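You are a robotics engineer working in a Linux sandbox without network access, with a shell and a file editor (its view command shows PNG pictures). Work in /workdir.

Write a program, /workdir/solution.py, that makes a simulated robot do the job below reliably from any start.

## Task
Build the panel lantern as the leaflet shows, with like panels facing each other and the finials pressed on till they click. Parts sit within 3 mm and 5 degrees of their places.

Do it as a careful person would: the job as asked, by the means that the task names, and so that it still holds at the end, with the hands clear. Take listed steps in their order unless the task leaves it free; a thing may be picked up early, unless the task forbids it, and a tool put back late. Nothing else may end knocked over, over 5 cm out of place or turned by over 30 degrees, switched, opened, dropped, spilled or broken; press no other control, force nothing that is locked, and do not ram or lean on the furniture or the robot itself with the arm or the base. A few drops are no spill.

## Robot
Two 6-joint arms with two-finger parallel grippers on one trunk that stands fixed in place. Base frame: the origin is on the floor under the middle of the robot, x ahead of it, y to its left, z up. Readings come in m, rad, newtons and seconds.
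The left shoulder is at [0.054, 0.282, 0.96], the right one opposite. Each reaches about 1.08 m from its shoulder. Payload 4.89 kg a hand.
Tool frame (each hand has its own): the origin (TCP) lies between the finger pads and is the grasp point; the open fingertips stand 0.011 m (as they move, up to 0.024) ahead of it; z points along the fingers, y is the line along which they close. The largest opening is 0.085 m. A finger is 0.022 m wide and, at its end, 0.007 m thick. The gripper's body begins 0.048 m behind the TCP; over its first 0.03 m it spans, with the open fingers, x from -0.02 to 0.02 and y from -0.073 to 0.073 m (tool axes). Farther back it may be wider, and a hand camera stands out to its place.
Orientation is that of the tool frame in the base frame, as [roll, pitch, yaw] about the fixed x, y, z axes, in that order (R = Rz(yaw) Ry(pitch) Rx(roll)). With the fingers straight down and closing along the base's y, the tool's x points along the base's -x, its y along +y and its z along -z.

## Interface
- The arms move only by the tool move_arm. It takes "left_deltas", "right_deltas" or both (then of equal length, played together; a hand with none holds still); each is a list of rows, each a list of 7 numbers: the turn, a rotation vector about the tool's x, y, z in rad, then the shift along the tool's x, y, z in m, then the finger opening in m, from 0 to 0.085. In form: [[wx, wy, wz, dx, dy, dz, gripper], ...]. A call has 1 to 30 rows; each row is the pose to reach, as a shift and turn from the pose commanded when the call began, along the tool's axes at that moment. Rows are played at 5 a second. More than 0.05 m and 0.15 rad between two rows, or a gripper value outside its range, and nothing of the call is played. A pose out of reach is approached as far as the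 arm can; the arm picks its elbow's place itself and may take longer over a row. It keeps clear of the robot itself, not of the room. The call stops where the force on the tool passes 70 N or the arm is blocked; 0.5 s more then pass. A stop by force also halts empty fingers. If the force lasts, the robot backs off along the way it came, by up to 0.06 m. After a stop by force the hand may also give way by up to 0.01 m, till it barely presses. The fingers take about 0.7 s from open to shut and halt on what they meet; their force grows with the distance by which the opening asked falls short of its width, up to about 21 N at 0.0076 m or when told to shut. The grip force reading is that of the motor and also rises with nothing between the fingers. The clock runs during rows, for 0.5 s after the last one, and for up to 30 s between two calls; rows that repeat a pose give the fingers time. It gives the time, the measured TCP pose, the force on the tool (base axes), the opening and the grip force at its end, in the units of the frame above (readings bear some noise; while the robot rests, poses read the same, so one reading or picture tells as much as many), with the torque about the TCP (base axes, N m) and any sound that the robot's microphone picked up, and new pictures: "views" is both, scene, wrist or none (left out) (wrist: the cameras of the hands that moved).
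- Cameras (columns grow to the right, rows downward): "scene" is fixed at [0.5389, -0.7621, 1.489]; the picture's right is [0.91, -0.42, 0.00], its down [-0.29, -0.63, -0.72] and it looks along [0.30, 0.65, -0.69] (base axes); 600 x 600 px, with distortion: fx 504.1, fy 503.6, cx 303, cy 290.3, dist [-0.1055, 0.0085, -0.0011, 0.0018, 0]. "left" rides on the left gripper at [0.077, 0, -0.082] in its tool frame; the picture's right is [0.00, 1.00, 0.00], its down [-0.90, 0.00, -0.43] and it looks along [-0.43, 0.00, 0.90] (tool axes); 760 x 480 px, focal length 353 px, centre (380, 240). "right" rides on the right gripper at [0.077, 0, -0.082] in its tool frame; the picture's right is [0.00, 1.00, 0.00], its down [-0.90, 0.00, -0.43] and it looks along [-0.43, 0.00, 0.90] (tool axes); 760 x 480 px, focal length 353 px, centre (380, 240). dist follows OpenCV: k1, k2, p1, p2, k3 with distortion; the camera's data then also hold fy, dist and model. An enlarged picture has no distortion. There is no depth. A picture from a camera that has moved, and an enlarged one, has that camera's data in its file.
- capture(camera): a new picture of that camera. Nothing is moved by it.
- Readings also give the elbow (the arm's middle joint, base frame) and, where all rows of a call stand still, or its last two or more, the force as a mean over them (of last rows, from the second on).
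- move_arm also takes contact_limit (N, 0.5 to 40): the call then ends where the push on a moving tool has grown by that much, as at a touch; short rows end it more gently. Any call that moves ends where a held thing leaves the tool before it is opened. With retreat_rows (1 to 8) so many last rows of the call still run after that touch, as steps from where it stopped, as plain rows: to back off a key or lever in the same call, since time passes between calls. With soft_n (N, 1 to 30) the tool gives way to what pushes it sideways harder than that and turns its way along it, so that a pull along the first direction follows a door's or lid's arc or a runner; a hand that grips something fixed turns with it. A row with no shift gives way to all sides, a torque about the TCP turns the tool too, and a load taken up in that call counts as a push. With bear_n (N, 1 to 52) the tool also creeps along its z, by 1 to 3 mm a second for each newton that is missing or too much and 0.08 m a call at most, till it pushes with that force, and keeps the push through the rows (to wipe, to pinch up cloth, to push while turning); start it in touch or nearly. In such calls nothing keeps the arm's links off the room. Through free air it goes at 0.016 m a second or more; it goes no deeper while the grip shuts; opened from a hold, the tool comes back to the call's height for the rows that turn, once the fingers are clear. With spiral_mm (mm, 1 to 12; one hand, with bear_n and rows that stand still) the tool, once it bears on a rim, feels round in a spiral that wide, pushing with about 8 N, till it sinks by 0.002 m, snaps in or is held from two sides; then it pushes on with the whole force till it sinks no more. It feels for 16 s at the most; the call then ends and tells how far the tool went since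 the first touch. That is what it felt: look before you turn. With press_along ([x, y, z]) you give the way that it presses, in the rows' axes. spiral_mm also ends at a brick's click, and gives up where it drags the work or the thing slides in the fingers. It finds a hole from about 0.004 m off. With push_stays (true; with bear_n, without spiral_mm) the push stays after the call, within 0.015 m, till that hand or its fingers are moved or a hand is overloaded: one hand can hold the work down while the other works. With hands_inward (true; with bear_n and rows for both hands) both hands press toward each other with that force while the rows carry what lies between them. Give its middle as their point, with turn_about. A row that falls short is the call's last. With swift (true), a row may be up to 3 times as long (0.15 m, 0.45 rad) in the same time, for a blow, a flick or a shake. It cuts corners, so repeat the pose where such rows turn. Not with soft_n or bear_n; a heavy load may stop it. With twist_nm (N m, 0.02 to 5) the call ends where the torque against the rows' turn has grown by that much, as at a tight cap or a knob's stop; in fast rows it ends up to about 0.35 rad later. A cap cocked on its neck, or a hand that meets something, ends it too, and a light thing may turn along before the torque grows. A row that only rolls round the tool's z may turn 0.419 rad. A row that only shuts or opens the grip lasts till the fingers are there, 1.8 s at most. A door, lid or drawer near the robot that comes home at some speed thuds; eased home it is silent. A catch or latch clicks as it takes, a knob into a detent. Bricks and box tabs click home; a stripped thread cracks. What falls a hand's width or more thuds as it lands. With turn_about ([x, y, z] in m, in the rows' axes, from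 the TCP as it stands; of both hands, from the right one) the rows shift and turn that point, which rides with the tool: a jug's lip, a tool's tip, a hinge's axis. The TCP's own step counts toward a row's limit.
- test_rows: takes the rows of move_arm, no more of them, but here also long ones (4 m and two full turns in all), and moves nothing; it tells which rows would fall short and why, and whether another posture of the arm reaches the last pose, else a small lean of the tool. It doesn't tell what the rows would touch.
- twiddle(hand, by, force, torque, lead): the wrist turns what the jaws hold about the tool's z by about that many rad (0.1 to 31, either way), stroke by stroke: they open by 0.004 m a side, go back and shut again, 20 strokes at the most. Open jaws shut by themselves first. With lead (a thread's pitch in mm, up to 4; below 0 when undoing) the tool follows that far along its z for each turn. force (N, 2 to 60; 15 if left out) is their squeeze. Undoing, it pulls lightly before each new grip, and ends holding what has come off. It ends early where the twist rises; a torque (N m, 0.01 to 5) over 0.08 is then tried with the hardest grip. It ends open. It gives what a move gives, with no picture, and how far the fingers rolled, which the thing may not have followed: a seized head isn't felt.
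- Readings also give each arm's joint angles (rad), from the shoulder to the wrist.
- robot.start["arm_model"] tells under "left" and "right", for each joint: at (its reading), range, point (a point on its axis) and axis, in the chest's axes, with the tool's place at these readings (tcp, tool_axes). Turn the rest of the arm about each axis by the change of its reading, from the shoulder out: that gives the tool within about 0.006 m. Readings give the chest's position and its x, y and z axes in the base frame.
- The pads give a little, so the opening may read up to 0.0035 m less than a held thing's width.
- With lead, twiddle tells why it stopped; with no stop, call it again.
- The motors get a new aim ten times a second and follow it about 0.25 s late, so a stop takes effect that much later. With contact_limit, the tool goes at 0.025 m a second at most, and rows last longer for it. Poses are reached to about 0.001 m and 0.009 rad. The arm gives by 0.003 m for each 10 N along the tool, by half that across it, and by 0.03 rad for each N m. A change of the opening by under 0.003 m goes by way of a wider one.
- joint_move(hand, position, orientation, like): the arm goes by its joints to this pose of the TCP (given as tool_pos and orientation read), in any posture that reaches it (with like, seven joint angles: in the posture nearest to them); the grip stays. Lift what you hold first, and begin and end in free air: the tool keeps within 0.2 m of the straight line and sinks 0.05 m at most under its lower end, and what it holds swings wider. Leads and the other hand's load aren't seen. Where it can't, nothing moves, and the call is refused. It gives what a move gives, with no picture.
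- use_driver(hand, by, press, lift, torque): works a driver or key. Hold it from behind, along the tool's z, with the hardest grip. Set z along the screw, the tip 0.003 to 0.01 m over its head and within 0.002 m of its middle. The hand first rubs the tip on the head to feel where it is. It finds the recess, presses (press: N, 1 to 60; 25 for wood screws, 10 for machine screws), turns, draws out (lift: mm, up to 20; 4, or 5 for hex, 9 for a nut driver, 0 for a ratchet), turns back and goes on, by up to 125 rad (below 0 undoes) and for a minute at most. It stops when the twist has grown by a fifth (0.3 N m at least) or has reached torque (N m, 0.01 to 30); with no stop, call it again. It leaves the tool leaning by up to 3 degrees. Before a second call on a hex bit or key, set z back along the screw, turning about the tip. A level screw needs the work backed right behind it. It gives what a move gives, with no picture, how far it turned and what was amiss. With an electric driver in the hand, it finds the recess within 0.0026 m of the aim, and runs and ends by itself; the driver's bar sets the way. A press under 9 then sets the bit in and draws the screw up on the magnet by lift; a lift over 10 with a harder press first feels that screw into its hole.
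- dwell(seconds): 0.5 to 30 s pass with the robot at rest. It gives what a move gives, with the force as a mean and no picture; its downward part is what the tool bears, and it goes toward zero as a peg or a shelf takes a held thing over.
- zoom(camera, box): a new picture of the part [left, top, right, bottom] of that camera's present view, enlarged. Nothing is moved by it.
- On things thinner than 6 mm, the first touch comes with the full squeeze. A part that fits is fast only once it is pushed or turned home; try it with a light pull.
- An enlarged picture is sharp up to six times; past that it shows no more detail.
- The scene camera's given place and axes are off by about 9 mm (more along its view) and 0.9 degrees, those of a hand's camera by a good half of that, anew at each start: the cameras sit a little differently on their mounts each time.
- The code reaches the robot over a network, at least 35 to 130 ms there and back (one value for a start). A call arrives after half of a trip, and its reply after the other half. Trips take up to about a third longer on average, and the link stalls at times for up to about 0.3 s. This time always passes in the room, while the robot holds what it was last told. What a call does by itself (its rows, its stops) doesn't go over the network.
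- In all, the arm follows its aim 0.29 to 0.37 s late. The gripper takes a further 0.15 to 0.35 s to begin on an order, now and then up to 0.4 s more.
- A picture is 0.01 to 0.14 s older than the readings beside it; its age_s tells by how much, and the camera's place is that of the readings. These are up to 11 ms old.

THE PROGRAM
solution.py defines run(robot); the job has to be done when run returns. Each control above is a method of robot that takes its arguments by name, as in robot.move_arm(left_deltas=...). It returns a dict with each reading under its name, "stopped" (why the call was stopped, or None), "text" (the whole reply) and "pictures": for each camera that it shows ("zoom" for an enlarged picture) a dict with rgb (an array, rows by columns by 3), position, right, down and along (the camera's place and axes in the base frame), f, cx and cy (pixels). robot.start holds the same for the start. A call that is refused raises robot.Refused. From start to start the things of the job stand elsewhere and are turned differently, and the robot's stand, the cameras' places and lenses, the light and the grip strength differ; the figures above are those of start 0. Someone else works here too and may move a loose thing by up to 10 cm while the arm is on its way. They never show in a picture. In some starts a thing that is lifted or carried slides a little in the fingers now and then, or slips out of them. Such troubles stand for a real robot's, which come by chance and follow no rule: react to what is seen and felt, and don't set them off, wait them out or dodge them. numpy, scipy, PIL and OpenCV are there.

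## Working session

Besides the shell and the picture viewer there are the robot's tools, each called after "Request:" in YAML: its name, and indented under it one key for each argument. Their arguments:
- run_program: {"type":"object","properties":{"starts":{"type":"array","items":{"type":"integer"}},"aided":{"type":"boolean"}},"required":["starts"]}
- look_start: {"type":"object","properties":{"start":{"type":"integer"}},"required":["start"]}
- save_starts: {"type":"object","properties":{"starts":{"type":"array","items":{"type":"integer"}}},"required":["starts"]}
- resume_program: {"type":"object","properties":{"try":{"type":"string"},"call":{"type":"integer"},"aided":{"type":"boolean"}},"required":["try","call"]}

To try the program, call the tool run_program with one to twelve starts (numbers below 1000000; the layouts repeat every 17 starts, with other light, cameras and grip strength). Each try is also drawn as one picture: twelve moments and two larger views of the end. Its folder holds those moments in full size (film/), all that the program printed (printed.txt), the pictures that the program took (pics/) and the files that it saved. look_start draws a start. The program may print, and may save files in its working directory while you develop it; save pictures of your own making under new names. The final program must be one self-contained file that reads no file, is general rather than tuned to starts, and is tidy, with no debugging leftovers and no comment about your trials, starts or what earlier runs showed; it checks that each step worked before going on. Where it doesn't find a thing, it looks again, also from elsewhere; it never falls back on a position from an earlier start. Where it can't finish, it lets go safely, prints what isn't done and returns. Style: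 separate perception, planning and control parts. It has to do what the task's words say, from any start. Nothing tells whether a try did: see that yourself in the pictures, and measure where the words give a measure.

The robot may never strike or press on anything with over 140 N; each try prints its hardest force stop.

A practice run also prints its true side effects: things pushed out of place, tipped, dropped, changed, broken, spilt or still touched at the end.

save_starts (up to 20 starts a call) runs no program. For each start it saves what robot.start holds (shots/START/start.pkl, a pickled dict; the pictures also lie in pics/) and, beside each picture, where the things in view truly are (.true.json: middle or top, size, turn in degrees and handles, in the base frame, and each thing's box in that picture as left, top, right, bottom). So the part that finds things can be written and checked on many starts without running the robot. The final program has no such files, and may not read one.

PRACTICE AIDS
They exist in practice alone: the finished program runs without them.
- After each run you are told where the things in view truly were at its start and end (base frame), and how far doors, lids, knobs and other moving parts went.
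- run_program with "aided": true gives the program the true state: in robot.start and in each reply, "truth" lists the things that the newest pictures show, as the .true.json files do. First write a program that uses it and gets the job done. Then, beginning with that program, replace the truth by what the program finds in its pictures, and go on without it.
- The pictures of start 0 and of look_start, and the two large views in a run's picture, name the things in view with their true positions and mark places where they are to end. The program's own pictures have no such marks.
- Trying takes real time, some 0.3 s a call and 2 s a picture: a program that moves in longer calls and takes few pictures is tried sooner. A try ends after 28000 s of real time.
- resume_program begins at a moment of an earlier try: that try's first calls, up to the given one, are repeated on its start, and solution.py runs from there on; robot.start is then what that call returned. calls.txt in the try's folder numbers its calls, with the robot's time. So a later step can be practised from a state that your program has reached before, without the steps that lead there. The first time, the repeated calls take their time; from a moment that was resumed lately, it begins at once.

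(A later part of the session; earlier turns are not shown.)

Request:
run_program:
  starts: [1300,1301,1302,1303,1304,1305,1306,1307,1308,1309,1310,1313]

```text
start 1300: the program ran to its end; ended at 1001 s after 462 calls; force stops 0; side effects: none; picture: runs/044_start1300/film.png
truly, at the start (base frame, m): battery candle middle [0.701, 0.187, 0.773], turned -128.0 degrees; opal chimney middle [0.679, -0.003, 0.789], turned 25.0 degrees; grooved post middle [0.719, 0.4, 0.835], turned -90.0 degrees; grooved post middle [0.784, 0.4, 0.835], turned -90.0 degrees; grooved post middle [0.849, 0.4, 0.835], turned -90.0 degrees; grooved post middle [0.914, 0.4, 0.835], turned -90.0 degrees; fabric panel middle [0.85, 0.29, 0.811], turned -90.0 degrees; fabric panel middle [0.718, 0.29, 0.811], turned -90.0 degrees; fabric panel middle [0.915, 0.29, 0.811], turned -90.0 degrees; fabric panel middle [0.785, 0.29, 0.811], turned -90.0 degrees; crown frame middle [0.864, -0.1, 0.769], turned -90.0 degrees; opal diffuser middle [0.727, -0.282, 0.765], turned -94.0 degrees; finial middle [0.976, 0.043, 0.752], turned -51.0 degrees; finial middle [0.742, 0.015, 0.764], turned 149.0 degrees; finial middle [0.877, -0.203, 0.764], turned 123.0 degrees; finial middle [0.854, -0.306, 0.764], turned 28.0 degrees
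truly, at the end (base frame, m): battery candle middle [0.869, 0.099, 0.799], turned -159.0 degrees; grooved post middle [0.811, 0.042, 0.839], turned -90.0 degrees; grooved post middle [0.927, 0.042, 0.839], turned -90.0 degrees; grooved post middle [0.811, 0.158, 0.839], turned -90.0 degrees; grooved post middle [0.927, 0.158, 0.839], turned -90.0 degrees; fabric panel middle [0.869, 0.158, 0.837], turned 0.0 degrees; fabric panel middle [0.811, 0.1, 0.837], turned -90.0 degrees; fabric panel middle [0.868, 0.042, 0.837], turned 0.0 degrees; crown frame middle [0.869, 0.1, 0.903], turned -90.0 degrees; opal diffuser middle [0.869, 0.099, 0.915], turned -90.0 degrees; finial middle [0.927, 0.042, 0.921], turned -79.0 degrees; finial middle [0.927, 0.158, 0.921], turned 167.0 degrees; finial middle [0.811, 0.042, 0.921], turned 139.0 degrees; finial middle [0.811, 0.158, 0.921], turned 43.0 degrees
The lantern is built.

start 1301: the program ran to its end; ended at 906 s after 419 calls; force stops 0; side effects: none; picture: runs/044_start1301/film.png
truly, at the start (base frame, m): battery candle middle [0.64, 0.196, 0.761], turned -70.0 degrees; opal chimney middle [0.735, -0.205, 0.789], turned 87.0 degrees; grooved post middle [0.719, 0.2, 0.835], turned -90.0 degrees; grooved post middle [0.784, 0.2, 0.835], turned -90.0 degrees; grooved post middle [0.849, 0.2, 0.835], turned -90.0 degrees; grooved post middle [0.914, 0.2, 0.835], turned -90.0 degrees; fabric panel middle [0.85, 0.09, 0.811], turned -90.0 degrees; fabric panel middle [0.718, 0.09, 0.812], turned -90.0 degrees; fabric panel middle [0.915, 0.09, 0.811], turned -90.0 degrees; fabric panel middle [0.785, 0.09, 0.811], turned -90.0 degrees; crown frame middle [0.864, -0.3, 0.769], turned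 -90.0 degrees; opal diffuser middle [0.937, -0.514, 0.765], turned -46.0 degrees; finial middle [0.653, -0.167, 0.75], turned 93.0 degrees; finial middle [0.765, -0.542, 0.752], turned -90.0 degrees; finial middle [0.728, -0.044, 0.764], turned 47.0 degrees; finial middle [0.732, -0.122, 0.764], turned 51.0 degrees
truly, at the end (base frame, m): battery candle middle [0.868, -0.1, 0.799], turned -86.0 degrees; opal chimney middle [0.869, -0.101, 0.815], turned 87.0 degrees; grooved post middle [0.927, -0.158, 0.839], turned -90.0 degrees; grooved post middle [0.927, -0.042, 0.839], turned -90.0 degrees; grooved post middle [0.811, -0.158, 0.839], turned 180.0 degrees; grooved post middle [0.811, -0.043, 0.839], turned -180.0 degrees; fabric panel middle [0.927, -0.1, 0.837], turned -90.0 degrees; fabric panel middle [0.869, -0.158, 0.837], turned -180.0 degrees; fabric panel middle [0.811, -0.101, 0.837], turned -90.0 degrees; fabric panel middle [0.869, -0.042, 0.837], turned 0.0 degrees; crown frame middle [0.869, -0.101, 0.903], turned -90.0 degrees; opal diffuser middle [0.868, -0.1, 0.915], turned 0.0 degrees; finial middle [0.811, -0.043, 0.921], turned 132.0 degrees; finial middle [0.811, -0.158, 0.921], turned -91.0 degrees; finial middle [0.927, -0.042, 0.921], turned 33.0 degrees; finial middle [0.927, -0.158, 0.921], turned 6.0 degrees
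Trying again: the finial is not where it was.
The lantern is built.

start 1302: the program ran to its end; ended at 839 s after 387 calls; force stops 0; side effects: none; picture: runs/044_start1302/film.png
truly, at the start (base frame, m): battery candle middle [0.679, -0.248, 0.773], turned -93.0 degrees; opal chimney middle [0.643, -0.184, 0.783], turned 84.0 degrees; grooved post middle [0.719, 0.3, 0.835], turned -90.0 degrees; grooved post middle [0.784, 0.3, 0.835], turned -90.0 degrees; grooved post middle [0.849, 0.3, 0.835], turned -90.0 degrees; grooved post middle [0.914, 0.3, 0.835], turned -90.0 degrees; fabric panel middle [0.85, 0.19, 0.811], turned -90.0 degrees; fabric panel middle [0.718, 0.19, 0.811], turned -90.0 degrees; fabric panel middle [0.915, 0.19, 0.811], turned -90.0 degrees; fabric panel middle [0.785, 0.19, 0.811], turned -90.0 degrees; crown frame middle [0.864, -0.2, 0.769], turned -90.0 degrees; opal diffuser middle [0.864, -0.444, 0.761], turned -124.0 degrees; finial middle [0.624, 0.039, 0.752], turned -138.0 degrees; finial middle [0.744, -0.282, 0.764], turned -43.0 degrees; finial middle [0.703, -0.107, 0.764], turned 33.0 degrees; finial middle [0.956, -0.313, 0.764], turned -151.0 degrees
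truly, at the end (base frame, m): grooved post middle [0.811, -0.058, 0.839], turned 180.0 degrees; grooved post middle [0.927, 0.057, 0.839], turned -90.0 degrees; grooved post middle [0.927, -0.059, 0.839], turned 0.0 degrees; grooved post middle [0.811, 0.058, 0.839], turned -90.0 degrees; fabric panel middle [0.81, -0.001, 0.837], turned -90.0 degrees; fabric panel middle [0.869, -0.059, 0.837], turned -180.0 degrees; fabric panel middle [0.927, 0.0, 0.837], turned -90.0 degrees; fabric panel middle [0.869, 0.058, 0.837], turned 0.0 degrees; crown frame middle [0.869, 0.0, 0.903], turned -90.0 degrees; opal diffuser middle [0.868, -0.001, 0.915], turned -91.0 degrees; finial middle [0.927, 0.057, 0.921], turned -93.0 degrees; finial middle [0.811, -0.059, 0.921], turned -13.0 degrees; finial middle [0.927, -0.059, 0.921], turned -11.0 degrees; finial middle [0.811, 0.058, 0.921], turned -137.0 degrees
The lantern is built.

start 1303: the program ran to its end; ended at 944 s after 427 calls; force stops 0; side effects: none; picture: runs/044_start1303/film.png
truly, at the start (base frame, m): battery candle middle [0.728, 0.165, 0.773], turned 179.0 degrees; opal chimney middle [0.783, -0.402, 0.789], turned 144.0 degrees; grooved post middle [0.769, 0.3, 0.835], turned -90.0 degrees; grooved post middle [0.834, 0.3, 0.835], turned -90.0 degrees; grooved post middle [0.899, 0.3, 0.835], turned -90.0 degrees; grooved post middle [0.964, 0.3, 0.835], turned -90.0 degrees; fabric panel middle [0.9, 0.19, 0.811], turned -90.0 degrees; fabric panel middle [0.768, 0.19, 0.811], turned -90.0 degrees; fabric panel middle [0.965, 0.19, 0.811], turned -90.0 degrees; fabric panel middle [0.835, 0.19, 0.811], turned -90.0 degrees; crown frame middle [0.914, -0.2, 0.769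], turned -90.0 degrees; opal diffuser middle [0.953, -0.425, 0.763], turned -20.0 degrees; finial middle [0.687, -0.198, 0.752], turned 103.0 degrees; finial middle [0.792, -0.182, 0.764], turned -22.0 degrees; finial middle [0.701, -0.124, 0.752], turned 104.0 degrees; finial middle [0.729, -0.041, 0.764], turned -91.0 degrees
truly, at the end (base frame, m): battery candle middle [0.919, 0.0, 0.799], turned 163.0 degrees; grooved post middle [0.977, -0.058, 0.839], turned -91.0 degrees; grooved post middle [0.977, 0.058, 0.839], turned -90.0 degrees; grooved post middle [0.861, -0.059, 0.839], turned -90.0 degrees; grooved post middle [0.861, 0.058, 0.839], turned -89.0 degrees; fabric panel middle [0.977, -0.001, 0.837], turned -90.0 degrees; fabric panel middle [0.919, -0.058, 0.837], turned -180.0 degrees; fabric panel middle [0.861, -0.001, 0.837], turned -90.0 degrees; fabric panel middle [0.919, 0.058, 0.837], turned 0.0 degrees; crown frame middle [0.919, -0.001, 0.903], turned -90.0 degrees; opal diffuser middle [0.919, -0.001, 0.916], turned 0.0 degrees; finial middle [0.977, -0.058, 0.921], turned -47.0 degrees; finial middle [0.861, 0.058, 0.921], turned -5.0 degrees; finial middle [0.861, -0.059, 0.921], turned 119.0 degrees; finial middle [0.977, 0.058, 0.921], turned -106.0 degrees
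Trying again: the blue panel has slid so that its place is out of reach.
The lantern is built.

start 1304: the program ran to its end; ended at 949 s after 425 calls; force stops 0; side effects: none; picture: runs/044_start1304/film.png
truly, at the start (base frame, m): battery candle middle [0.638, 0.03, 0.761], turned 67.0 degrees; opal chimney middle [0.646, -0.436, 0.766], turned -52.0 degrees; grooved post middle [0.719, 0.3, 0.835], turned -90.0 degrees; grooved post middle [0.784, 0.3, 0.835], turned -90.0 degrees; grooved post middle [0.849, 0.3, 0.835], turned -90.0 degrees; grooved post middle [0.914, 0.3, 0.835], turned -90.0 degrees; fabric panel middle [0.85, 0.19, 0.811], turned -90.0 degrees; fabric panel middle [0.718, 0.19, 0.812], turned -90.0 degrees; fabric panel middle [0.915, 0.19, 0.811], turned -90.0 degrees; fabric panel middle [0.785, 0.19, 0.811], turned -90.0 degrees; crown frame middle [0.864, -0.2, 0.769], turned -90.0 degrees; opal diffuser middle [0.878, -0.406, 0.765], turned -146.0 degrees; finial middle [0.733, -0.142, 0.764], turned 25.0 degrees; finial middle [0.813, 0.13, 0.764], turned -7.0 degrees; finial middle [0.641, -0.07, 0.752], turned 167.0 degrees; finial middle [0.655, -0.292, 0.75], turned -92.0 degrees
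truly, at the end (base frame, m): battery candle middle [0.869, 0.0, 0.799], turned 83.0 degrees; grooved post middle [0.811, -0.058, 0.839], turned -180.0 degrees; grooved post middle [0.927, 0.057, 0.839], turned -90.0 degrees; grooved post middle [0.927, -0.059, 0.839], turned 0.0 degrees; grooved post middle [0.811, 0.057, 0.839], turned -90.0 degrees; fabric panel middle [0.811, -0.001, 0.837], turned -90.0 degrees; fabric panel middle [0.869, -0.058, 0.837], turned 180.0 degrees; fabric panel middle [0.927, 0.0, 0.837], turned -90.0 degrees; fabric panel middle [0.869, 0.057, 0.837], turned 0.0 degrees; crown frame middle [0.869, 0.0, 0.903], turned -90.0 degrees; opal diffuser middle [0.869, 0.001, 0.915], turned -90.0 degrees; finial middle [0.927, -0.059, 0.921], turned 56.0 degrees; finial middle [0.927, 0.057, 0.921], turned -107.0 degrees; finial middle [0.811, -0.058, 0.921], turned 168.0 degrees; finial middle [0.811, 0.057, 0.921], turned 28.0 degrees
The lantern is built.

start 1305: the program ran to its end; ended at 921 s after 426 calls; force stops 0; side effects: none; picture: runs/044_start1305/film.png
truly, at the start (base frame, m): battery candle middle [0.646, -0.052, 0.761], turned -105.0 degrees; opal chimney middle [0.688, -0.384, 0.789], turned 94.0 degrees; grooved post middle [0.719, 0.25, 0.835], turned -90.0 degrees; grooved post middle [0.784, 0.25, 0.835], turned -90.0 degrees; grooved post middle [0.849, 0.25, 0.835], turned -90.0 degrees; grooved post middle [0.914, 0.25, 0.835], turned -90.0 degrees; fabric panel middle [0.85, 0.14, 0.811], turned -90.0 degrees; fabric panel middle [0.718, 0.14, 0.811], turned -90.0 degrees; fabric panel middle [0.915, 0.14, 0.811], turned -90.0 degrees; fabric panel middle [0.785, 0.14,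 0.811], turned -90.0 degrees; crown frame middle [0.864, -0.25, 0.769], turned -90.0 degrees; opal diffuser middle [0.867, -0.492, 0.761], turned -45.0 degrees; finial middle [0.809, 0.062, 0.764], turned 165.0 degrees; finial middle [0.7, -0.452, 0.764], turned 138.0 degrees; finial middle [0.727, -0.498, 0.752], turned -131.0 degrees; finial middle [0.763, -0.132, 0.764], turned -114.0 degrees
truly, at the end (base frame, m): battery candle middle [0.87, -0.05, 0.799], turned -105.0 degrees; grooved post middle [0.927, -0.108, 0.839], turned -91.0 degrees; grooved post middle [0.927, 0.008, 0.839], turned -88.0 degrees; grooved post middle [0.811, -0.108, 0.839], turned -90.0 degrees; grooved post middle [0.811, 0.008, 0.839], turned -90.0 degrees; fabric panel middle [0.927, -0.051, 0.837], turned -90.0 degrees; fabric panel middle [0.868, -0.108, 0.837], turned -180.0 degrees; fabric panel middle [0.811, -0.05, 0.837], turned -90.0 degrees; fabric panel middle [0.868, 0.007, 0.837], turned 0.0 degrees; crown frame middle [0.869, -0.05, 0.903], turned -90.0 degrees; opal diffuser middle [0.869, -0.05, 0.915], turned 0.0 degrees; finial middle [0.927, 0.008, 0.921], turned 89.0 degrees; finial middle [0.811, -0.108, 0.921], turned -178.0 degrees; finial middle [0.811, 0.008, 0.921], turned -102.0 degrees; finial middle [0.927, -0.108, 0.921], turned -143.0 degrees
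The lantern is built.

start 1306: the program ran to its end; ended at 847 s after 382 calls; force stops 0; side effects: none; picture: runs/044_start1306/film.png
truly, at the start (base frame, m): battery candle middle [0.742, -0.186, 0.773], turned 158.0 degrees; opal chimney middle [0.675, -0.299, 0.789], turned 82.0 degrees; grooved post middle [0.719, 0.35, 0.835], turned -90.0 degrees; grooved post middle [0.784, 0.35, 0.835], turned -90.0 degrees; grooved post middle [0.849, 0.35, 0.835], turned -90.0 degrees; grooved post middle [0.914, 0.35, 0.835], turned -90.0 degrees; fabric panel middle [0.85, 0.24, 0.811], turned -90.0 degrees; fabric panel middle [0.718, 0.24, 0.811], turned -90.0 degrees; fabric panel middle [0.915, 0.24, 0.811], turned -90.0 degrees; fabric panel middle [0.785, 0.24, 0.811], turned -90.0 degrees; crown frame middle [0.864, -0.15, 0.769], turned -90.0 degrees; opal diffuser middle [0.831, -0.312, 0.765], turned -25.0 degrees; finial middle [0.717, -0.355, 0.764], turned 151.0 degrees; finial middle [0.756, -0.05, 0.764], turned -147.0 degrees; finial middle [0.663, -0.041, 0.752], turned -81.0 degrees; finial middle [0.988, -0.174, 0.752], turned -107.0 degrees
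truly, at the end (base frame, m): battery candle middle [0.87, 0.05, 0.799], turned -172.0 degrees; grooved post middle [0.927, -0.009, 0.839], turned -90.0 degrees; grooved post middle [0.811, -0.008, 0.839], turned -90.0 degrees; grooved post middle [0.927, 0.107, 0.839], turned -90.0 degrees; grooved post middle [0.811, 0.108, 0.839], turned -91.0 degrees; fabric panel middle [0.811, 0.05, 0.837], turned -89.0 degrees; fabric panel middle [0.869, 0.108, 0.837], turned 0.0 degrees; fabric panel middle [0.927, 0.049, 0.837], turned -90.0 degrees; fabric panel middle [0.869, -0.009, 0.837], turned 0.0 degrees; crown frame middle [0.869, 0.05, 0.903], turned -90.0 degrees; opal diffuser middle [0.869, 0.05, 0.915], turned 0.0 degrees; finial middle [0.811, 0.108, 0.921], turned 151.0 degrees; finial middle [0.927, -0.009, 0.921], turned -131.0 degrees; finial middle [0.927, 0.107, 0.921], turned -156.0 degrees; finial middle [0.811, -0.008, 0.921], turned -77.0 degrees
The lantern is built.

start 1307: the program ran to its end; ended at 972 s after 439 calls; force stops 0; side effects: none; picture: runs/044_start1307/film.png
truly, at the start (base frame, m): battery candle middle [0.723, 0.143, 0.773], turned 55.0 degrees; opal chimney middle [0.71, -0.435, 0.766], turned -9.0 degrees; grooved post middle [0.719, 0.35, 0.835], turned -90.0 degrees; grooved post middle [0.784, 0.35, 0.835], turned -90.0 degrees; grooved post middle [0.849, 0.35, 0.835], turned -90.0 degrees; grooved post middle [0.914, 0.35, 0.835], turned -90.0 degrees; fabric panel middle [0.85, 0.24, 0.811], turned -90.0 degrees; fabric panel middle [0.718, 0.24, 0.811], turned -90.0 degrees; fabric panel middle [0.915, 0.24, 0.811], turned -90.0 degrees; fabric panel middle [0.785, 0.24, 0.811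], turned -90.0 degrees; crown frame middle [0.864, -0.15, 0.769], turned -90.0 degrees; opal diffuser middle [0.832, -0.373, 0.763], turned -10.0 degrees; finial middle [0.849, 0.164, 0.764], turned -4.0 degrees; finial middle [0.922, -0.301, 0.764], turned -15.0 degrees; finial middle [0.752, -0.287, 0.764], turned 9.0 degrees; finial middle [0.693, -0.026, 0.764], turned -75.0 degrees
truly, at the end (base frame, m): battery candle middle [0.869, 0.05, 0.799], turned 40.0 degrees; grooved post middle [0.927, -0.008, 0.839], turned -91.0 degrees; grooved post middle [0.811, -0.009, 0.839], turned -90.0 degrees; grooved post middle [0.927, 0.107, 0.839], turned -89.0 degrees; grooved post middle [0.811, 0.108, 0.839], turned -90.0 degrees; fabric panel middle [0.811, 0.05, 0.837], turned -90.0 degrees; fabric panel middle [0.868, 0.107, 0.837], turned 0.0 degrees; fabric panel middle [0.928, 0.05, 0.837], turned -90.0 degrees; fabric panel middle [0.869, -0.008, 0.837], turned 0.0 degrees; crown frame middle [0.869, 0.049, 0.903], turned -90.0 degrees; opal diffuser middle [0.868, 0.049, 0.915], turned 0.0 degrees; finial middle [0.927, -0.008, 0.921], turned 25.0 degrees; finial middle [0.811, 0.108, 0.921], turned -16.0 degrees; finial middle [0.811, -0.009, 0.921], turned 39.0 degrees; finial middle [0.927, 0.107, 0.921], turned -30.0 degrees
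Trying again: the diffuser slipped out of the fingers.
The lantern is built.

start 1308: the program ran to its end; ended at 842 s after 398 calls; force stops 0; side effects: none; picture: runs/044_start1308/film.png
truly, at the start (base frame, m): battery candle middle [0.653, -0.121, 0.767], turned -167.0 degrees; opal chimney middle [0.819, -0.342, 0.782], turned -180.0 degrees; grooved post middle [0.719, 0.4, 0.835], turned -90.0 degrees; grooved post middle [0.784, 0.4, 0.835], turned -90.0 degrees; grooved post middle [0.849, 0.4, 0.835], turned -90.0 degrees; grooved post middle [0.914, 0.4, 0.835], turned -90.0 degrees; fabric panel middle [0.85, 0.29, 0.811], turned -90.0 degrees; fabric panel middle [0.718, 0.29, 0.811], turned -90.0 degrees; fabric panel middle [0.915, 0.29, 0.811], turned -90.0 degrees; fabric panel middle [0.785, 0.29, 0.811], turned -90.0 degrees; crown frame middle [0.864, -0.1, 0.769], turned -90.0 degrees; opal diffuser middle [0.703, -0.295, 0.765], turned -95.0 degrees; finial middle [0.641, -0.057, 0.752], turned -17.0 degrees; finial middle [0.742, 0.116, 0.764], turned -127.0 degrees; finial middle [0.68, 0.142, 0.764], turned -85.0 degrees; finial middle [0.658, -0.203, 0.752], turned 102.0 degrees
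truly, at the end (base frame, m): grooved post middle [0.811, 0.042, 0.839], turned -90.0 degrees; grooved post middle [0.927, 0.041, 0.839], turned -90.0 degrees; grooved post middle [0.811, 0.158, 0.839], turned -90.0 degrees; grooved post middle [0.927, 0.157, 0.839], turned -90.0 degrees; fabric panel middle [0.869, 0.157, 0.837], turned 0.0 degrees; fabric panel middle [0.811, 0.1, 0.837], turned -90.0 degrees; fabric panel middle [0.869, 0.041, 0.837], turned 0.0 degrees; crown frame middle [0.869, 0.1, 0.903], turned -90.0 degrees; opal diffuser middle [0.869, 0.1, 0.915], turned -90.0 degrees; finial middle [0.811, 0.042, 0.921], turned -17.0 degrees; finial middle [0.927, 0.041, 0.921], turned -125.0 degrees; finial middle [0.927, 0.157, 0.921], turned -55.0 degrees; finial middle [0.811, 0.158, 0.921], turned 71.0 degrees
The lantern is built.

start 1309: the program ran to its end; ended at 826 s after 398 calls; force stops 0; side effects: none; picture: runs/044_start1309/film.png
truly, at the start (base frame, m): battery candle middle [0.705, 0.177, 0.767], turned 114.0 degrees; opal chimney middle [0.707, -0.474, 0.765], turned 162.0 degrees; grooved post middle [0.769, 0.3, 0.835], turned -90.0 degrees; grooved post middle [0.834, 0.3, 0.835], turned -90.0 degrees; grooved post middle [0.899, 0.3, 0.835], turned -90.0 degrees; grooved post middle [0.964, 0.3, 0.835], turned -90.0 degrees; fabric panel middle [0.9, 0.19, 0.811], turned -90.0 degrees; fabric panel middle [0.768, 0.19, 0.812], turned -90.0 degrees; fabric panel middle [0.965, 0.19, 0.811], turned -90.0 degrees; fabric panel middle [0.835, 0.19, 0.811], turned -90.0 degrees; crown frame middle [0.914, -0.2, 0.769], turned -90.0 degrees; opal diffuser middle [0.895, -0.451, 0.76], turned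 117.0 degrees; finial middle [0.728, -0.346, 0.764], turned -95.0 degrees; finial middle [0.766, -0.036, 0.764], turned 123.0 degrees; finial middle [0.841, -0.338, 0.764], turned 104.0 degrees; finial middle [0.91, -0.319, 0.764], turned -122.0 degrees
truly, at the end (base frame, m): battery candle middle [0.919, 0.0, 0.799], turned 117.0 degrees; opal chimney middle [0.918, -0.001, 0.815], turned 68.0 degrees; grooved post middle [0.974, -0.059, 0.839], turned -90.0 degrees; grooved post middle [0.834, 0.299, 0.835], turned 180.0 degrees; grooved post middle [0.861, -0.058, 0.839], turned -90.0 degrees; grooved post middle [0.861, 0.058, 0.839], turned -90.0 degrees; fabric panel middle [1.029, 0.006, 0.772], turned -81.0 degrees; fabric panel middle [0.769, 0.19, 0.811], turned -90.0 degrees; fabric panel middle [0.964, 0.19, 0.811], turned -90.0 degrees; fabric panel middle [0.834, 0.19, 0.811], turned -90.0 degrees; crown frame middle [0.914, -0.2, 0.769], turned -90.0 degrees; opal diffuser middle [0.895, -0.451, 0.76], turned 117.0 degrees; finial middle [0.728, -0.346, 0.764], turned -95.0 degrees; finial middle [0.766, -0.036, 0.764], turned 123.0 degrees; finial middle [0.841, -0.338, 0.764], turned 104.0 degrees; finial middle [0.91, -0.319, 0.764], turned -122.0 degrees
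Trying again: the blue panel does not sit in its place.
Trying again: the post cannot be taken straight to its place.
Trying again: the post cannot be taken straight to its place.
Trying again: the post cannot be taken straight to its place.
Trying again: the post cannot be taken straight to its place.
Trying again: the post cannot be taken straight to its place.
Trying again: the post cannot be taken straight to its place.
Trying again: the post cannot be taken straight to its place.
Giving up: the post could not be fitted.
Not done: post, blue panel, blue panel, red panel, red panel, crown, diffuser, finial, finial, finial, finial.

start 1310: the program ran to its end; ended at 980 s after 439 calls; force stops 0; side effects: none; picture: runs/044_start1310/film.png
truly, at the start (base frame, m): battery candle middle [0.655, -0.078, 0.767], turned -30.0 degrees; opal chimney middle [0.682, -0.307, 0.789], turned 22.0 degrees; grooved post middle [0.719, 0.3, 0.835], turned -90.0 degrees; grooved post middle [0.784, 0.3, 0.835], turned -90.0 degrees; grooved post middle [0.849, 0.3, 0.835], turned -90.0 degrees; grooved post middle [0.914, 0.3, 0.835], turned -90.0 degrees; fabric panel middle [0.85, 0.19, 0.811], turned -90.0 degrees; fabric panel middle [0.718, 0.19, 0.811], turned -90.0 degrees; fabric panel middle [0.915, 0.19, 0.811], turned -90.0 degrees; fabric panel middle [0.785, 0.19, 0.811], turned -90.0 degrees; crown frame middle [0.864, -0.2, 0.769], turned -90.0 degrees; opal diffuser middle [0.745, -0.403, 0.765], turned 4.0 degrees; finial middle [0.761, 0.05, 0.764], turned -164.0 degrees; finial middle [0.738, -0.255, 0.764], turned 95.0 degrees; finial middle [0.726, 0.067, 0.764], turned -92.0 degrees; finial middle [1.019, -0.271, 0.75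], turned -17.0 degrees
truly, at the end (base frame, m): battery candle middle [0.868, 0.0, 0.799], turned 1.0 degrees; grooved post middle [0.811, -0.058, 0.839], turned 180.0 degrees; grooved post middle [0.927, 0.057, 0.839], turned -90.0 degrees; grooved post middle [0.927, -0.058, 0.839], turned 0.0 degrees; grooved post middle [0.811, 0.058, 0.839], turned -90.0 degrees; fabric panel middle [0.811, -0.001, 0.837], turned -90.0 degrees; fabric panel middle [0.869, -0.059, 0.837], turned -180.0 degrees; fabric panel middle [0.927, -0.001, 0.837], turned -90.0 degrees; fabric panel middle [0.869, 0.057, 0.837], turned 0.0 degrees; crown frame middle [0.869, 0.0, 0.903], turned -90.0 degrees; opal diffuser middle [0.869, 0.0, 0.915], turned 0.0 degrees; finial middle [0.927, 0.057, 0.921], turned 151.0 degrees; finial middle [0.811, -0.058, 0.921], turned 109.0 degrees; finial middle [0.811, 0.058, 0.921], turned -51.0 degrees; finial middle [0.927, -0.058, 0.921], turned 3.0 degrees
Trying again: the fingers closed to 0 mm on the finial.
The lantern is built.

start 1313: the program ran to its end; ended at 1256 s after 553 calls; force stops 0; side effects: none; picture: runs/044_start1313/film.png
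truly, at the start (base frame, m): battery candle middle [0.637, -0.429, 0.761], turned 65.0 degrees; opal chimney middle [0.749, -0.536, 0.777], turned 26.0 degrees; grooved post middle [0.719, 0.2, 0.835], turned -90.0 degrees; grooved post middle [0.784, 0.2, 0.835], turned -90.0 degrees; grooved post middle [0.849, 0.2, 0.835], turned -90.0 degrees; grooved post middle [0.914, 0.2, 0.835], turned -90.0 degrees; fabric panel middle [0.85, 0.09, 0.811], turned -90.0 degrees; fabric panel middle [0.718, 0.09, 0.812], turned -90.0 degrees; fabric panel middle [0.915, 0.09, 0.811], turned -90.0 degrees; fabric panel middle [0.785, 0.09, 0.811], turned -90.0 degrees; crown frame middle [0.864, -0.3, 0.769], turned -90.0 degrees; opal diffuser middle [0.896, -0.452, 0.765], turned 91.0 degrees; finial middle [0.709, -0.148, 0.764], turned 1.0 degrees; finial middle [0.732, -0.417, 0.764], turned -59.0 degrees; finial middle [0.718, -0.023, 0.764], turned -2.0 degrees; finial middle [0.68, -0.207, 0.764], turned 42.0 degrees
truly, at the end (base frame, m): grooved post middle [0.927, -0.158, 0.839], turned -90.0 degrees; grooved post middle [0.927, -0.042, 0.839], turned -89.0 degrees; grooved post middle [0.811, -0.159, 0.839], turned 180.0 degrees; grooved post middle [0.811, -0.042, 0.839], turned -180.0 degrees; fabric panel middle [0.927, -0.101, 0.837], turned -90.0 degrees; fabric panel middle [0.869, -0.158, 0.837], turned -180.0 degrees; fabric panel middle [0.811, -0.1, 0.837], turned -90.0 degrees; fabric panel middle [0.868, -0.043, 0.837], turned 0.0 degrees; crown frame middle [0.869, -0.101, 0.903], turned -90.0 degrees; opal diffuser middle [0.868, -0.1, 0.915], turned 90.0 degrees; finial middle [0.811, -0.159, 0.921], turned -165.0 degrees; finial middle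 [0.927, -0.158, 0.921], turned -74.0 degrees; finial middle [0.927, -0.042, 0.921], turned -16.0 degrees; finial middle [0.704, -0.012, 0.762], turned 135.0 degrees
Trying again: the finial slipped out of the fingers.
Trying again: the finial cannot be taken straight to its place.
Trying again: the finial cannot be taken straight to its place.
Trying again: the finial cannot be taken straight to its place.
Trying again: the finial cannot be taken straight to its place.
Trying again: the finial cannot be taken straight to its place.
Trying again: the finial cannot be taken straight to its place.
Trying again: the finial cannot be taken straight to its place.
Trying again: the finial cannot be taken straight to its place.
Giving up: the finial could not be fitted.
Not done: finial.
```

```bash
cd /workdir; ls; ls work | head -100; ls -d */ ; ls runs 2>/dev/null | tail -30
```

```text
pics
runs
shots
solution.py
start0
work
ba1.py
base.py
big.py
build.py
cal.pkl
col1.py
d102.png
d103.png
d104.png
d106.png
d108.png
d109.png
d110.png
d111.png
d112.png
d114.png
d117.png
d118.png
data.py
dev.py
e10.py
e11.py
e12.py
e13.py
e14.py
e15.py
e16.py
e17.py
e8.py
e9.py
ed.py
ends.py
ev.sh
kin.py
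layouts.py
lg.sh
log.txt
m.png
m0.png
m1.png
m2.png
mkres.py
mont.py
o1.txt
o2.txt
p1.txt
p2.txt
reach1.py
rec.py
rp.py
sg.sh
sol.py
solution_032.py
solution_036.py
solution_044.py
src
src_019
src_021
src_027
src_030
src_032
src_034
src_036
src_044
src_v0
st.py
t_8.py
t_b.py
t_b2.py
t_behind.py
t_bias.py
t_bl.py
t_brown.py
t_brown2.py
t_c5.py
t_c6.py
t_c7.py
t_cal.py
t_col.py
t_cv.py
t_det.py
t_dim.py
t_dr.py
t_dr2.py
t_edge.py
t_err.py
t_ev.py
t_far.py
t_far2.py
t_far3.py
t_far4.py
t_fin.py
t_g0.py
t_g1.py
t_g2.py
t_gam.py
t_hunt.py
t_kf.py
t_kf2.py
t_l1.py
pics/
runs/
shots/
start0/
work/
037_start921
038_start1200
038_start1201
038_start1202
038_start1203
038_start1204
038_start1205
038_start1206
038_start1207
038_start1208
038_start1209
038_start1210
038_start1211
039_start1201
040_start1211
041_start1211
042_start1211
043_start1211
044_start1300
044_start1301
044_start1302
044_start1303
044_start1304
044_start1305
044_start1306
044_start1307
044_start1308
044_start1309
044_start1310
044_start1313
```

```bash
cd /workdir/runs/044_start1309; ls; cat printed.txt; wc -l calls.txt; cut -c1-170 calls.txt | sed -n 150,260p
```

```text
calls.txt
film
film.png
pics
printed.txt
solution.py
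Trying again: the blue panel does not sit in its place.
Trying again: the post cannot be taken straight to its place.
Trying again: the post cannot be taken straight to its place.
Trying again: the post cannot be taken straight to its place.
Trying again: the post cannot be taken straight to its place.
Trying again: the post cannot be taken straight to its place.
Trying again: the post cannot be taken straight to its place.
Trying again: the post cannot be taken straight to its place.
Giving up: the post could not be fitted.
Not done: post, blue panel, blue panel, red panel, red panel, crown, diffuser, finial, finial, finial, finial.
398 calls.txt
150 327.4 s zoom
151 327.5 s zoom
152 329.7 s move_arm
153 336.0 s move_arm
154 336.0 s zoom
155 339.9 s move_arm
156 341.4 s move_arm
157 344.7 s move_arm
158 347.6 s move_arm
159 351.9 s move_arm
160 352.0 s zoom
161 352.0 s zoom
162 353.4 s move_arm
163 354.7 s move_arm
164 358.2 s move_arm
165 359.3 s move_arm
166 361.4 s move_arm
167 362.4 s move_arm
168 364.4 s move_arm
169 365.4 s move_arm
170 367.7 s move_arm
171 370.7 s move_arm
172 372.4 s move_arm
173 374.5 s move_arm
174 375.6 s move_arm
175 377.6 s move_arm
176 378.7 s move_arm
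177 380.3 s move_arm
178 381.4 s move_arm
179 384.1 s move_arm
180 388.9 s move_arm
181 388.9 s zoom
182 389.0 s zoom
183 390.4 s move_arm
184 391.6 s move_arm
185 395.6 s move_arm
186 400.0 s move_arm
187 400.1 s zoom
188 400.1 s zoom
189 404.1 s move_arm
190 410.8 s move_arm
191 410.9 s zoom
192 411.0 s zoom
193 412.5 s move_arm
194 413.8 s move_arm
195 417.7 s move_arm
196 422.2 s move_arm
197 422.2 s zoom
198 422.3 s zoom
199 424.6 s move_arm
200 426.1 s move_arm
201 428.6 s move_arm
202 428.6 s zoom
203 428.7 s zoom
204 431.9 s move_arm
205 431.9 s zoom
206 435.6 s move_arm
207 435.6 s zoom
208 440.1 s move_arm
209 440.1 s zoom
210 442.8 s move_arm
211 442.9 s zoom
212 448.5 s move_arm
213 450.5 s move_arm
214 450.6 s zoom
215 453.1 s move_arm
216 453.1 s zoom
217 459.1 s move_arm
218 461.8 s move_arm
219 461.9 s zoom
220 468.7 s move_arm
221 468.7 s zoom
222 473.7 s move_arm
223 473.8 s zoom
224 475.3 s move_arm
225 475.3 s zoom
226 480.9 s move_arm
227 483.2 s move_arm
228 483.2 s zoom
229 486.8 s move_arm
230 486.9 s zoom
231 490.3 s move_arm
232 490.3 s zoom
233 497.5 s move_arm
234 497.6 s zoom
235 500.7 s move_arm
236 500.8 s zoom
237 503.9 s move_arm
238 504.0 s zoom
239 518.1 s move_arm
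240 523.0 s move_arm
241 525.7 s move_arm
242 527.6 s move_arm
243 529.1 s move_arm
244 531.6 s move_arm
245 535.3 s move_arm
246 537.2 s move_arm
247 537.2 s zoom
248 538.6 s move_arm
249 538.6 s zoom
250 545.4 s move_arm
251 545.5 s zoom
252 548.8 s move_arm
253 548.8 s zoom
254 552.0 s move_arm
255 552.1 s zoom
256 565.0 s move_arm
257 565.1 s zoom
258 568.2 s move_arm
259 568.3 s zoom
260 570.9 s move_arm
```

```bash
cd /workdir/work/src; wc -l *; cat f2_hands.py
```

```text
   157 a_geometry.py
   214 b_parts.py
   104 c1_robot.py
    66 c2_scene.py
   226 d1_views.py
   193 d2_survey.py
    80 d3_fallen.py
   372 e1_grasps.py
   125 e2_paths.py
   183 f1_arm.py
   209 f2_hands.py
   317 g_job.py
  2246 total
# ======================================================================================
# Control: both arms in the scene
# ======================================================================================

ARM_MARGIN = 0.015  # extra room that is kept between the arms
ENTRY_FORCE, DRAG_FORCE, SEATING_FORCE = 2, 3, 5  # newtons
MEASURES, PLUNGES = 5, 7  # how often a load is measured at its place, and tried after each time


class Hands:
    """Moving about, looking, taking and setting down."""

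    def __init__(self, robot, scene):
        self.scene, ear = scene, Ear()
        self.arms = {side: Arm(robot, side, ear) for side in SIDES}

    def other(self, arm):
        return next(other for other in self.arms.values() if other is not arm)

    def nearer(self, point):
        return self.arms['left' if point[1] > 0 else 'right']

    def look(self, arm, points=None):
        return arm.look(points, join(arm.bulk(), self.other(arm).bulk()))

    def both_views(self, points):
        return [self.look(arm, points) for arm in self.arms.values()]

    def route(self, arm, goal, beyond=()):
        """A way to the goal, if there is one and the other arm leaves it and the poses beyond it free."""
        other = grown(self.other(arm).bulk(), ARM_MARGIN)
        if clearance(arm_boxes(arm.side, np.array([goal, *beyond]), arm.hand, arm.load_boxes), other).min() < 0.005:
            return None
        obstacles = join(self.scene.obstacles(arm.load), other)
        return plan_route(arm.side, arm.aim, goal, arm.hand, arm.load_boxes, obstacles)

    def park(self, arm):
        """Takes an arm out of the way. Returns whether it has moved there."""
        route = distance_between(arm.pose, HOMES[arm.side]) > 0.02 and self.route(arm, HOMES[arm.side])
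        return bool(route) and arm.swing_through(route)

    def travel(self, arm, goal, beyond=(), opening=None):
        """Takes the arm to the goal; the arms make room for each other if need be. Returns whether it got there."""
        if opening is not None and opening < arm.opening:
            arm.set_fingers(opening)
        route = self.route(arm, goal, beyond)
        for mover in (self.other(arm), arm, self.other(arm)):
            if not route and (mover is arm or not mover.load) and self.park(mover):
                route = self.route(arm, goal, beyond)
        if not (route and arm.swing_through(route)):
            return False
        arm.set_fingers(arm.opening if opening is None else opening)
        return True

    def face(self, arm, points, distance, earlier=(), subject=None, ahead=(), steepness=0.35):
        """Takes the arm to a place with a good view of the points, across the earlier lines of sight and
        clear of the poses that the other arm has ahead of it. Returns whether it found one."""
        other = self.other(arm)
        obstacles = join(self.scene.obstacles(), grown(other.bulk(*ahead), ARM_MARGIN))
        blockers = join(self.scene.things(subject), other.bulk())
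        poses = plan_views(arm.side, arm.aim, points, distance, earlier, obstacles, blockers, steepness)
        return any(self.travel(arm, pose, opening=WIDE_OPEN) for pose in poses[:5])

    def views_of(self, points, distance, count, subject=None, steepness=0.6, enlarged=True):
        """Views of the points from so many sides."""
        middle, views = points.mean(0), []
        for _ in range(count):
            earlier = [unit(middle - view.eye) for view in views]
            for arm in (self.nearer(middle), self.other(self.nearer(middle))):
                if self.face(arm, points, distance, earlier, subject, steepness=steepness):
                    views.append(self.look(arm, points if enlarged else None))
                    break
        return views

    def take(self, transfer):
        """Goes to the part, has a last look at it and grips it."""
        arm, part = self.arms[transfer.side], transfer.part
        beyond = [transfer.pick, transfer.lifted]
        if not self.travel(arm, transfer.approach(), beyond, transfer.how.opening):
            raise Mishap(f'there is no way to the {part.shape.name}')
        found = refit(part, [self.look(arm, part.points)], self.scene, (0.0007, 0.0007, 0.0003), 0.5)
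        if found.refuted:
            raise Mishap(f'the {part.shape.name} is not where it was')
        goal, near = transfer.pick, transfer.approach(0.6)
        arrived = arm.play([*between(arm.aim, near, 0.005), *between(near, goal, 0.004)], contact_limit=4)
        if not arrived and distance_between(arm.pose, goal) > 0.003:
            raise Mishap(f'the hand met something on its way to the {part.shape.name}')
        arm.grasp(part, transfer.grip, goal, 0.005 + 0.02 * abs(transfer.pitch[1, 2]))

    def lift(self, transfer):
        arm, part = self.arms[transfer.side], transfer.part
        part.fast = False
        if not arm.move(moved(arm.aim, transfer.lift * UP), 0.004, contact_limit=10):
            raise Mishap(f'the {part.shape.name} does not come free')

    def drag(self, side, touch, by):
        """Presses the shut fingertips on a part and draws it along. Returns whether the hand got there."""
        arm = self.arms[side]
        if not self.travel(arm, withdrawn(touch), [touch, moved(touch, by)], 0.0):
            return False
        if arm.move(moved(touch, 0.016 * UP), 0.005, contact_limit=ENTRY_FORCE):
            arm.move(moved(touch, -0.008 * UP), 0.0015, contact_limit=ENTRY_FORCE)
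            arm.move(moved(arm.aim, by), 0.005, bear_n=DRAG_FORCE, press_along=(-arm.aim[2, :3]).tolist())
        arm.move(withdrawn(arm.aim), 0.008)
        return True

    def measure(self, arm, place):
        """Finds the load in the fingers, and what it is to be set on, in the same two pictures. Returns the
        fits of the latter. The load may have slid downward, as the hand is now or as it was at the grasp."""
        part = arm.load
        views = self.both_views(np.vstack([part.points, place.points]))
        supports = refit_supports(place.supports, views, self.scene)
        now, then = (arm.pose[:3, :3] @ unit(pose[2, :3] * [-1, 0, -1]) for pose in (arm.pose, arm.grasped_at))
        ways = [now, then] if angle_between(now, then) > 20 else [now]
        slides = [length * way for way in ways for length in (0.002, 0.01, 0.018, 0.026)]
        if refit(part, views, self.scene, (0.0013, 0.0005, 0.0013), (0.7, 1.5, 1), arm.pose, 0.35, slides).score < 0.45:
            refit(part, views, self.scene, (0.003, 0.001, 0.003), (1.5, 5, 1.5), arm.pose, 0.45, slides)
        arm.grip = np.linalg.solve(part.pose, arm.pose)
        return supports

    def insert(self, transfer):
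        """Carries the load to its place and feels it in, until it is as deep as it has to be."""
        arm, place, part = self.arms[transfer.side], transfer.place, transfer.part
        helper, tools = self.other(arm), transfer.track @ arm.grip
        ahead = [*tools, withdrawn(tools[-1], rise=transfer.how.rise)]
        if not self.travel(arm, tools[0], ahead):
            raise Mishap(f'there is no way to the place of the {part.shape.name}')
        points = np.vstack([place.points, *[part.middle] * 4])
        sights = [UP, part.pose[:3, 0]] if part.shape in PANELS else [unit(points.mean(0) - arm.eye)]
        for _ in range(MEASURES):
            self.face(helper, points, 0.22, sights, part, ahead)
            sights.append(unit(points.mean(0) - helper.eye))
            supports = self.measure(arm, place)
            if not place.clicks and any(found.refuted for found in supports[1:]):
                raise Mishap('a post is not where it was')
            if not transfer.adapt(arm.grip):
                raise Mishap(f'the {part.shape.name} has slid so that its place is out of reach')
            track = transfer.track
            for pose in track[:2]:
                arm.move(pose @ arm.grip)
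            engaged = self.feel_in(arm, track) and self.in_grooves(arm, transfer)
            if (engaged and self.send_home(arm, transfer)) or part.fast:
                return
            arm.rise(track)
        raise Mishap(f'the {part.shape.name} does not go in')

    def feel_in(self, arm, track):
        """Lowers the load lightly, at one point after another round the mouth, until it engages.
        Gives up at once where it meets something too high up: then it is not where it was measured."""
        search = Search()
        for _ in range(PLUNGES):
            _, _, mouth, engaged, _ = moved(track, search.offset)
            arm.lower(ENTRY_FORCE, (moved(mouth, 0.003 * UP), 0.003), (moved(mouth, -0.003 * UP), 0.001))
            tried = (arm.load.pose - mouth)[:3, 3] + search.offset
            if tried[2] < -0.0012 and arm.lower(ENTRY_FORCE + 1, (engaged, 0.0015)) < 0.0015:
                return True
            if tried[2] > 0.004 or arm.load.fast:
                break
            search.rule_out(tried)
            arm.rise([moved(mouth, max(0.003, tried[2] + 0.003) * UP), mouth, engaged])
        return False

    def in_grooves(self, arm, transfer):
        """Checks on an engaged panel: one that has missed a groove pushes its posts apart."""
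        place = transfer.place
        if not (place.shape in PANELS and place.posts):
            return True
        span, upright = np.linalg.norm(np.subtract(*place.tops)), [post.pose for post in place.posts]
        for post in place.posts:
            post.pose = place.leaning(transfer.style[1], place.home) @ post.pose
        self.measure(arm, place)
        spread = np.linalg.norm(np.subtract(*place.tops)) - span
        for post, pose in zip(place.posts, upright):
            post.pose = pose
        return spread < 0.002

    def send_home(self, arm, transfer):
        """Takes an engaged load down the rest of its way. Returns whether it got there. A panel is steered
        toward the feet of its posts, but by too little to draw it out of a groove."""
        place, part = transfer.place, arm.load
        *_, engaged, end = transfer.track
        miss, steering = (part.pose - engaged)[:3, 3] * [1, 1, 0], 0.0015 * (part.shape in PANELS)
        end = moved(end, miss - np.clip(miss, -steering, steering))
        if transfer.style[0]:
            return arm.lower(SEATING_FORCE, (end, 0.004)) < 0.004
        if (part.pose - end)[2, 3] > 0.008 and arm.lower(SEATING_FORCE, (moved(end, 0.004 * UP), 0.004)) > 0.004:
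            return False
        if place.clicks:
            arm.press_on(end @ arm.grip)
        else:
            arm.lower(ENTRY_FORCE + 1, (moved(end, -0.004 * UP), 0.001))
        return (part.pose - end)[2, 3] < max(0.004, 0.07 * place.depth)

    def put_down(self, transfer, places):
        """Sets the load down in the first of the places that the present grip allows, and returns that.
        Failing this, it lowers the load until it rests on something."""
        arm, part = self.arms[transfer.side], transfer.part
        obstacles, held = self.scene.obstacles(part), [replace(transfer, grip=arm.grip)]
        options = (option for place in places for option in plan_transfers(held, place, obstacles))
        for option in itertools.islice(options, 2):
            with contextlib.suppress(Mishap):
                if arm.load:
                    self.insert(option)
                    return option.place
        if arm.load:
            arm.lower(ENTRY_FORCE, (moved(part.pose, -0.25 * UP), 0.004))
        return None
```

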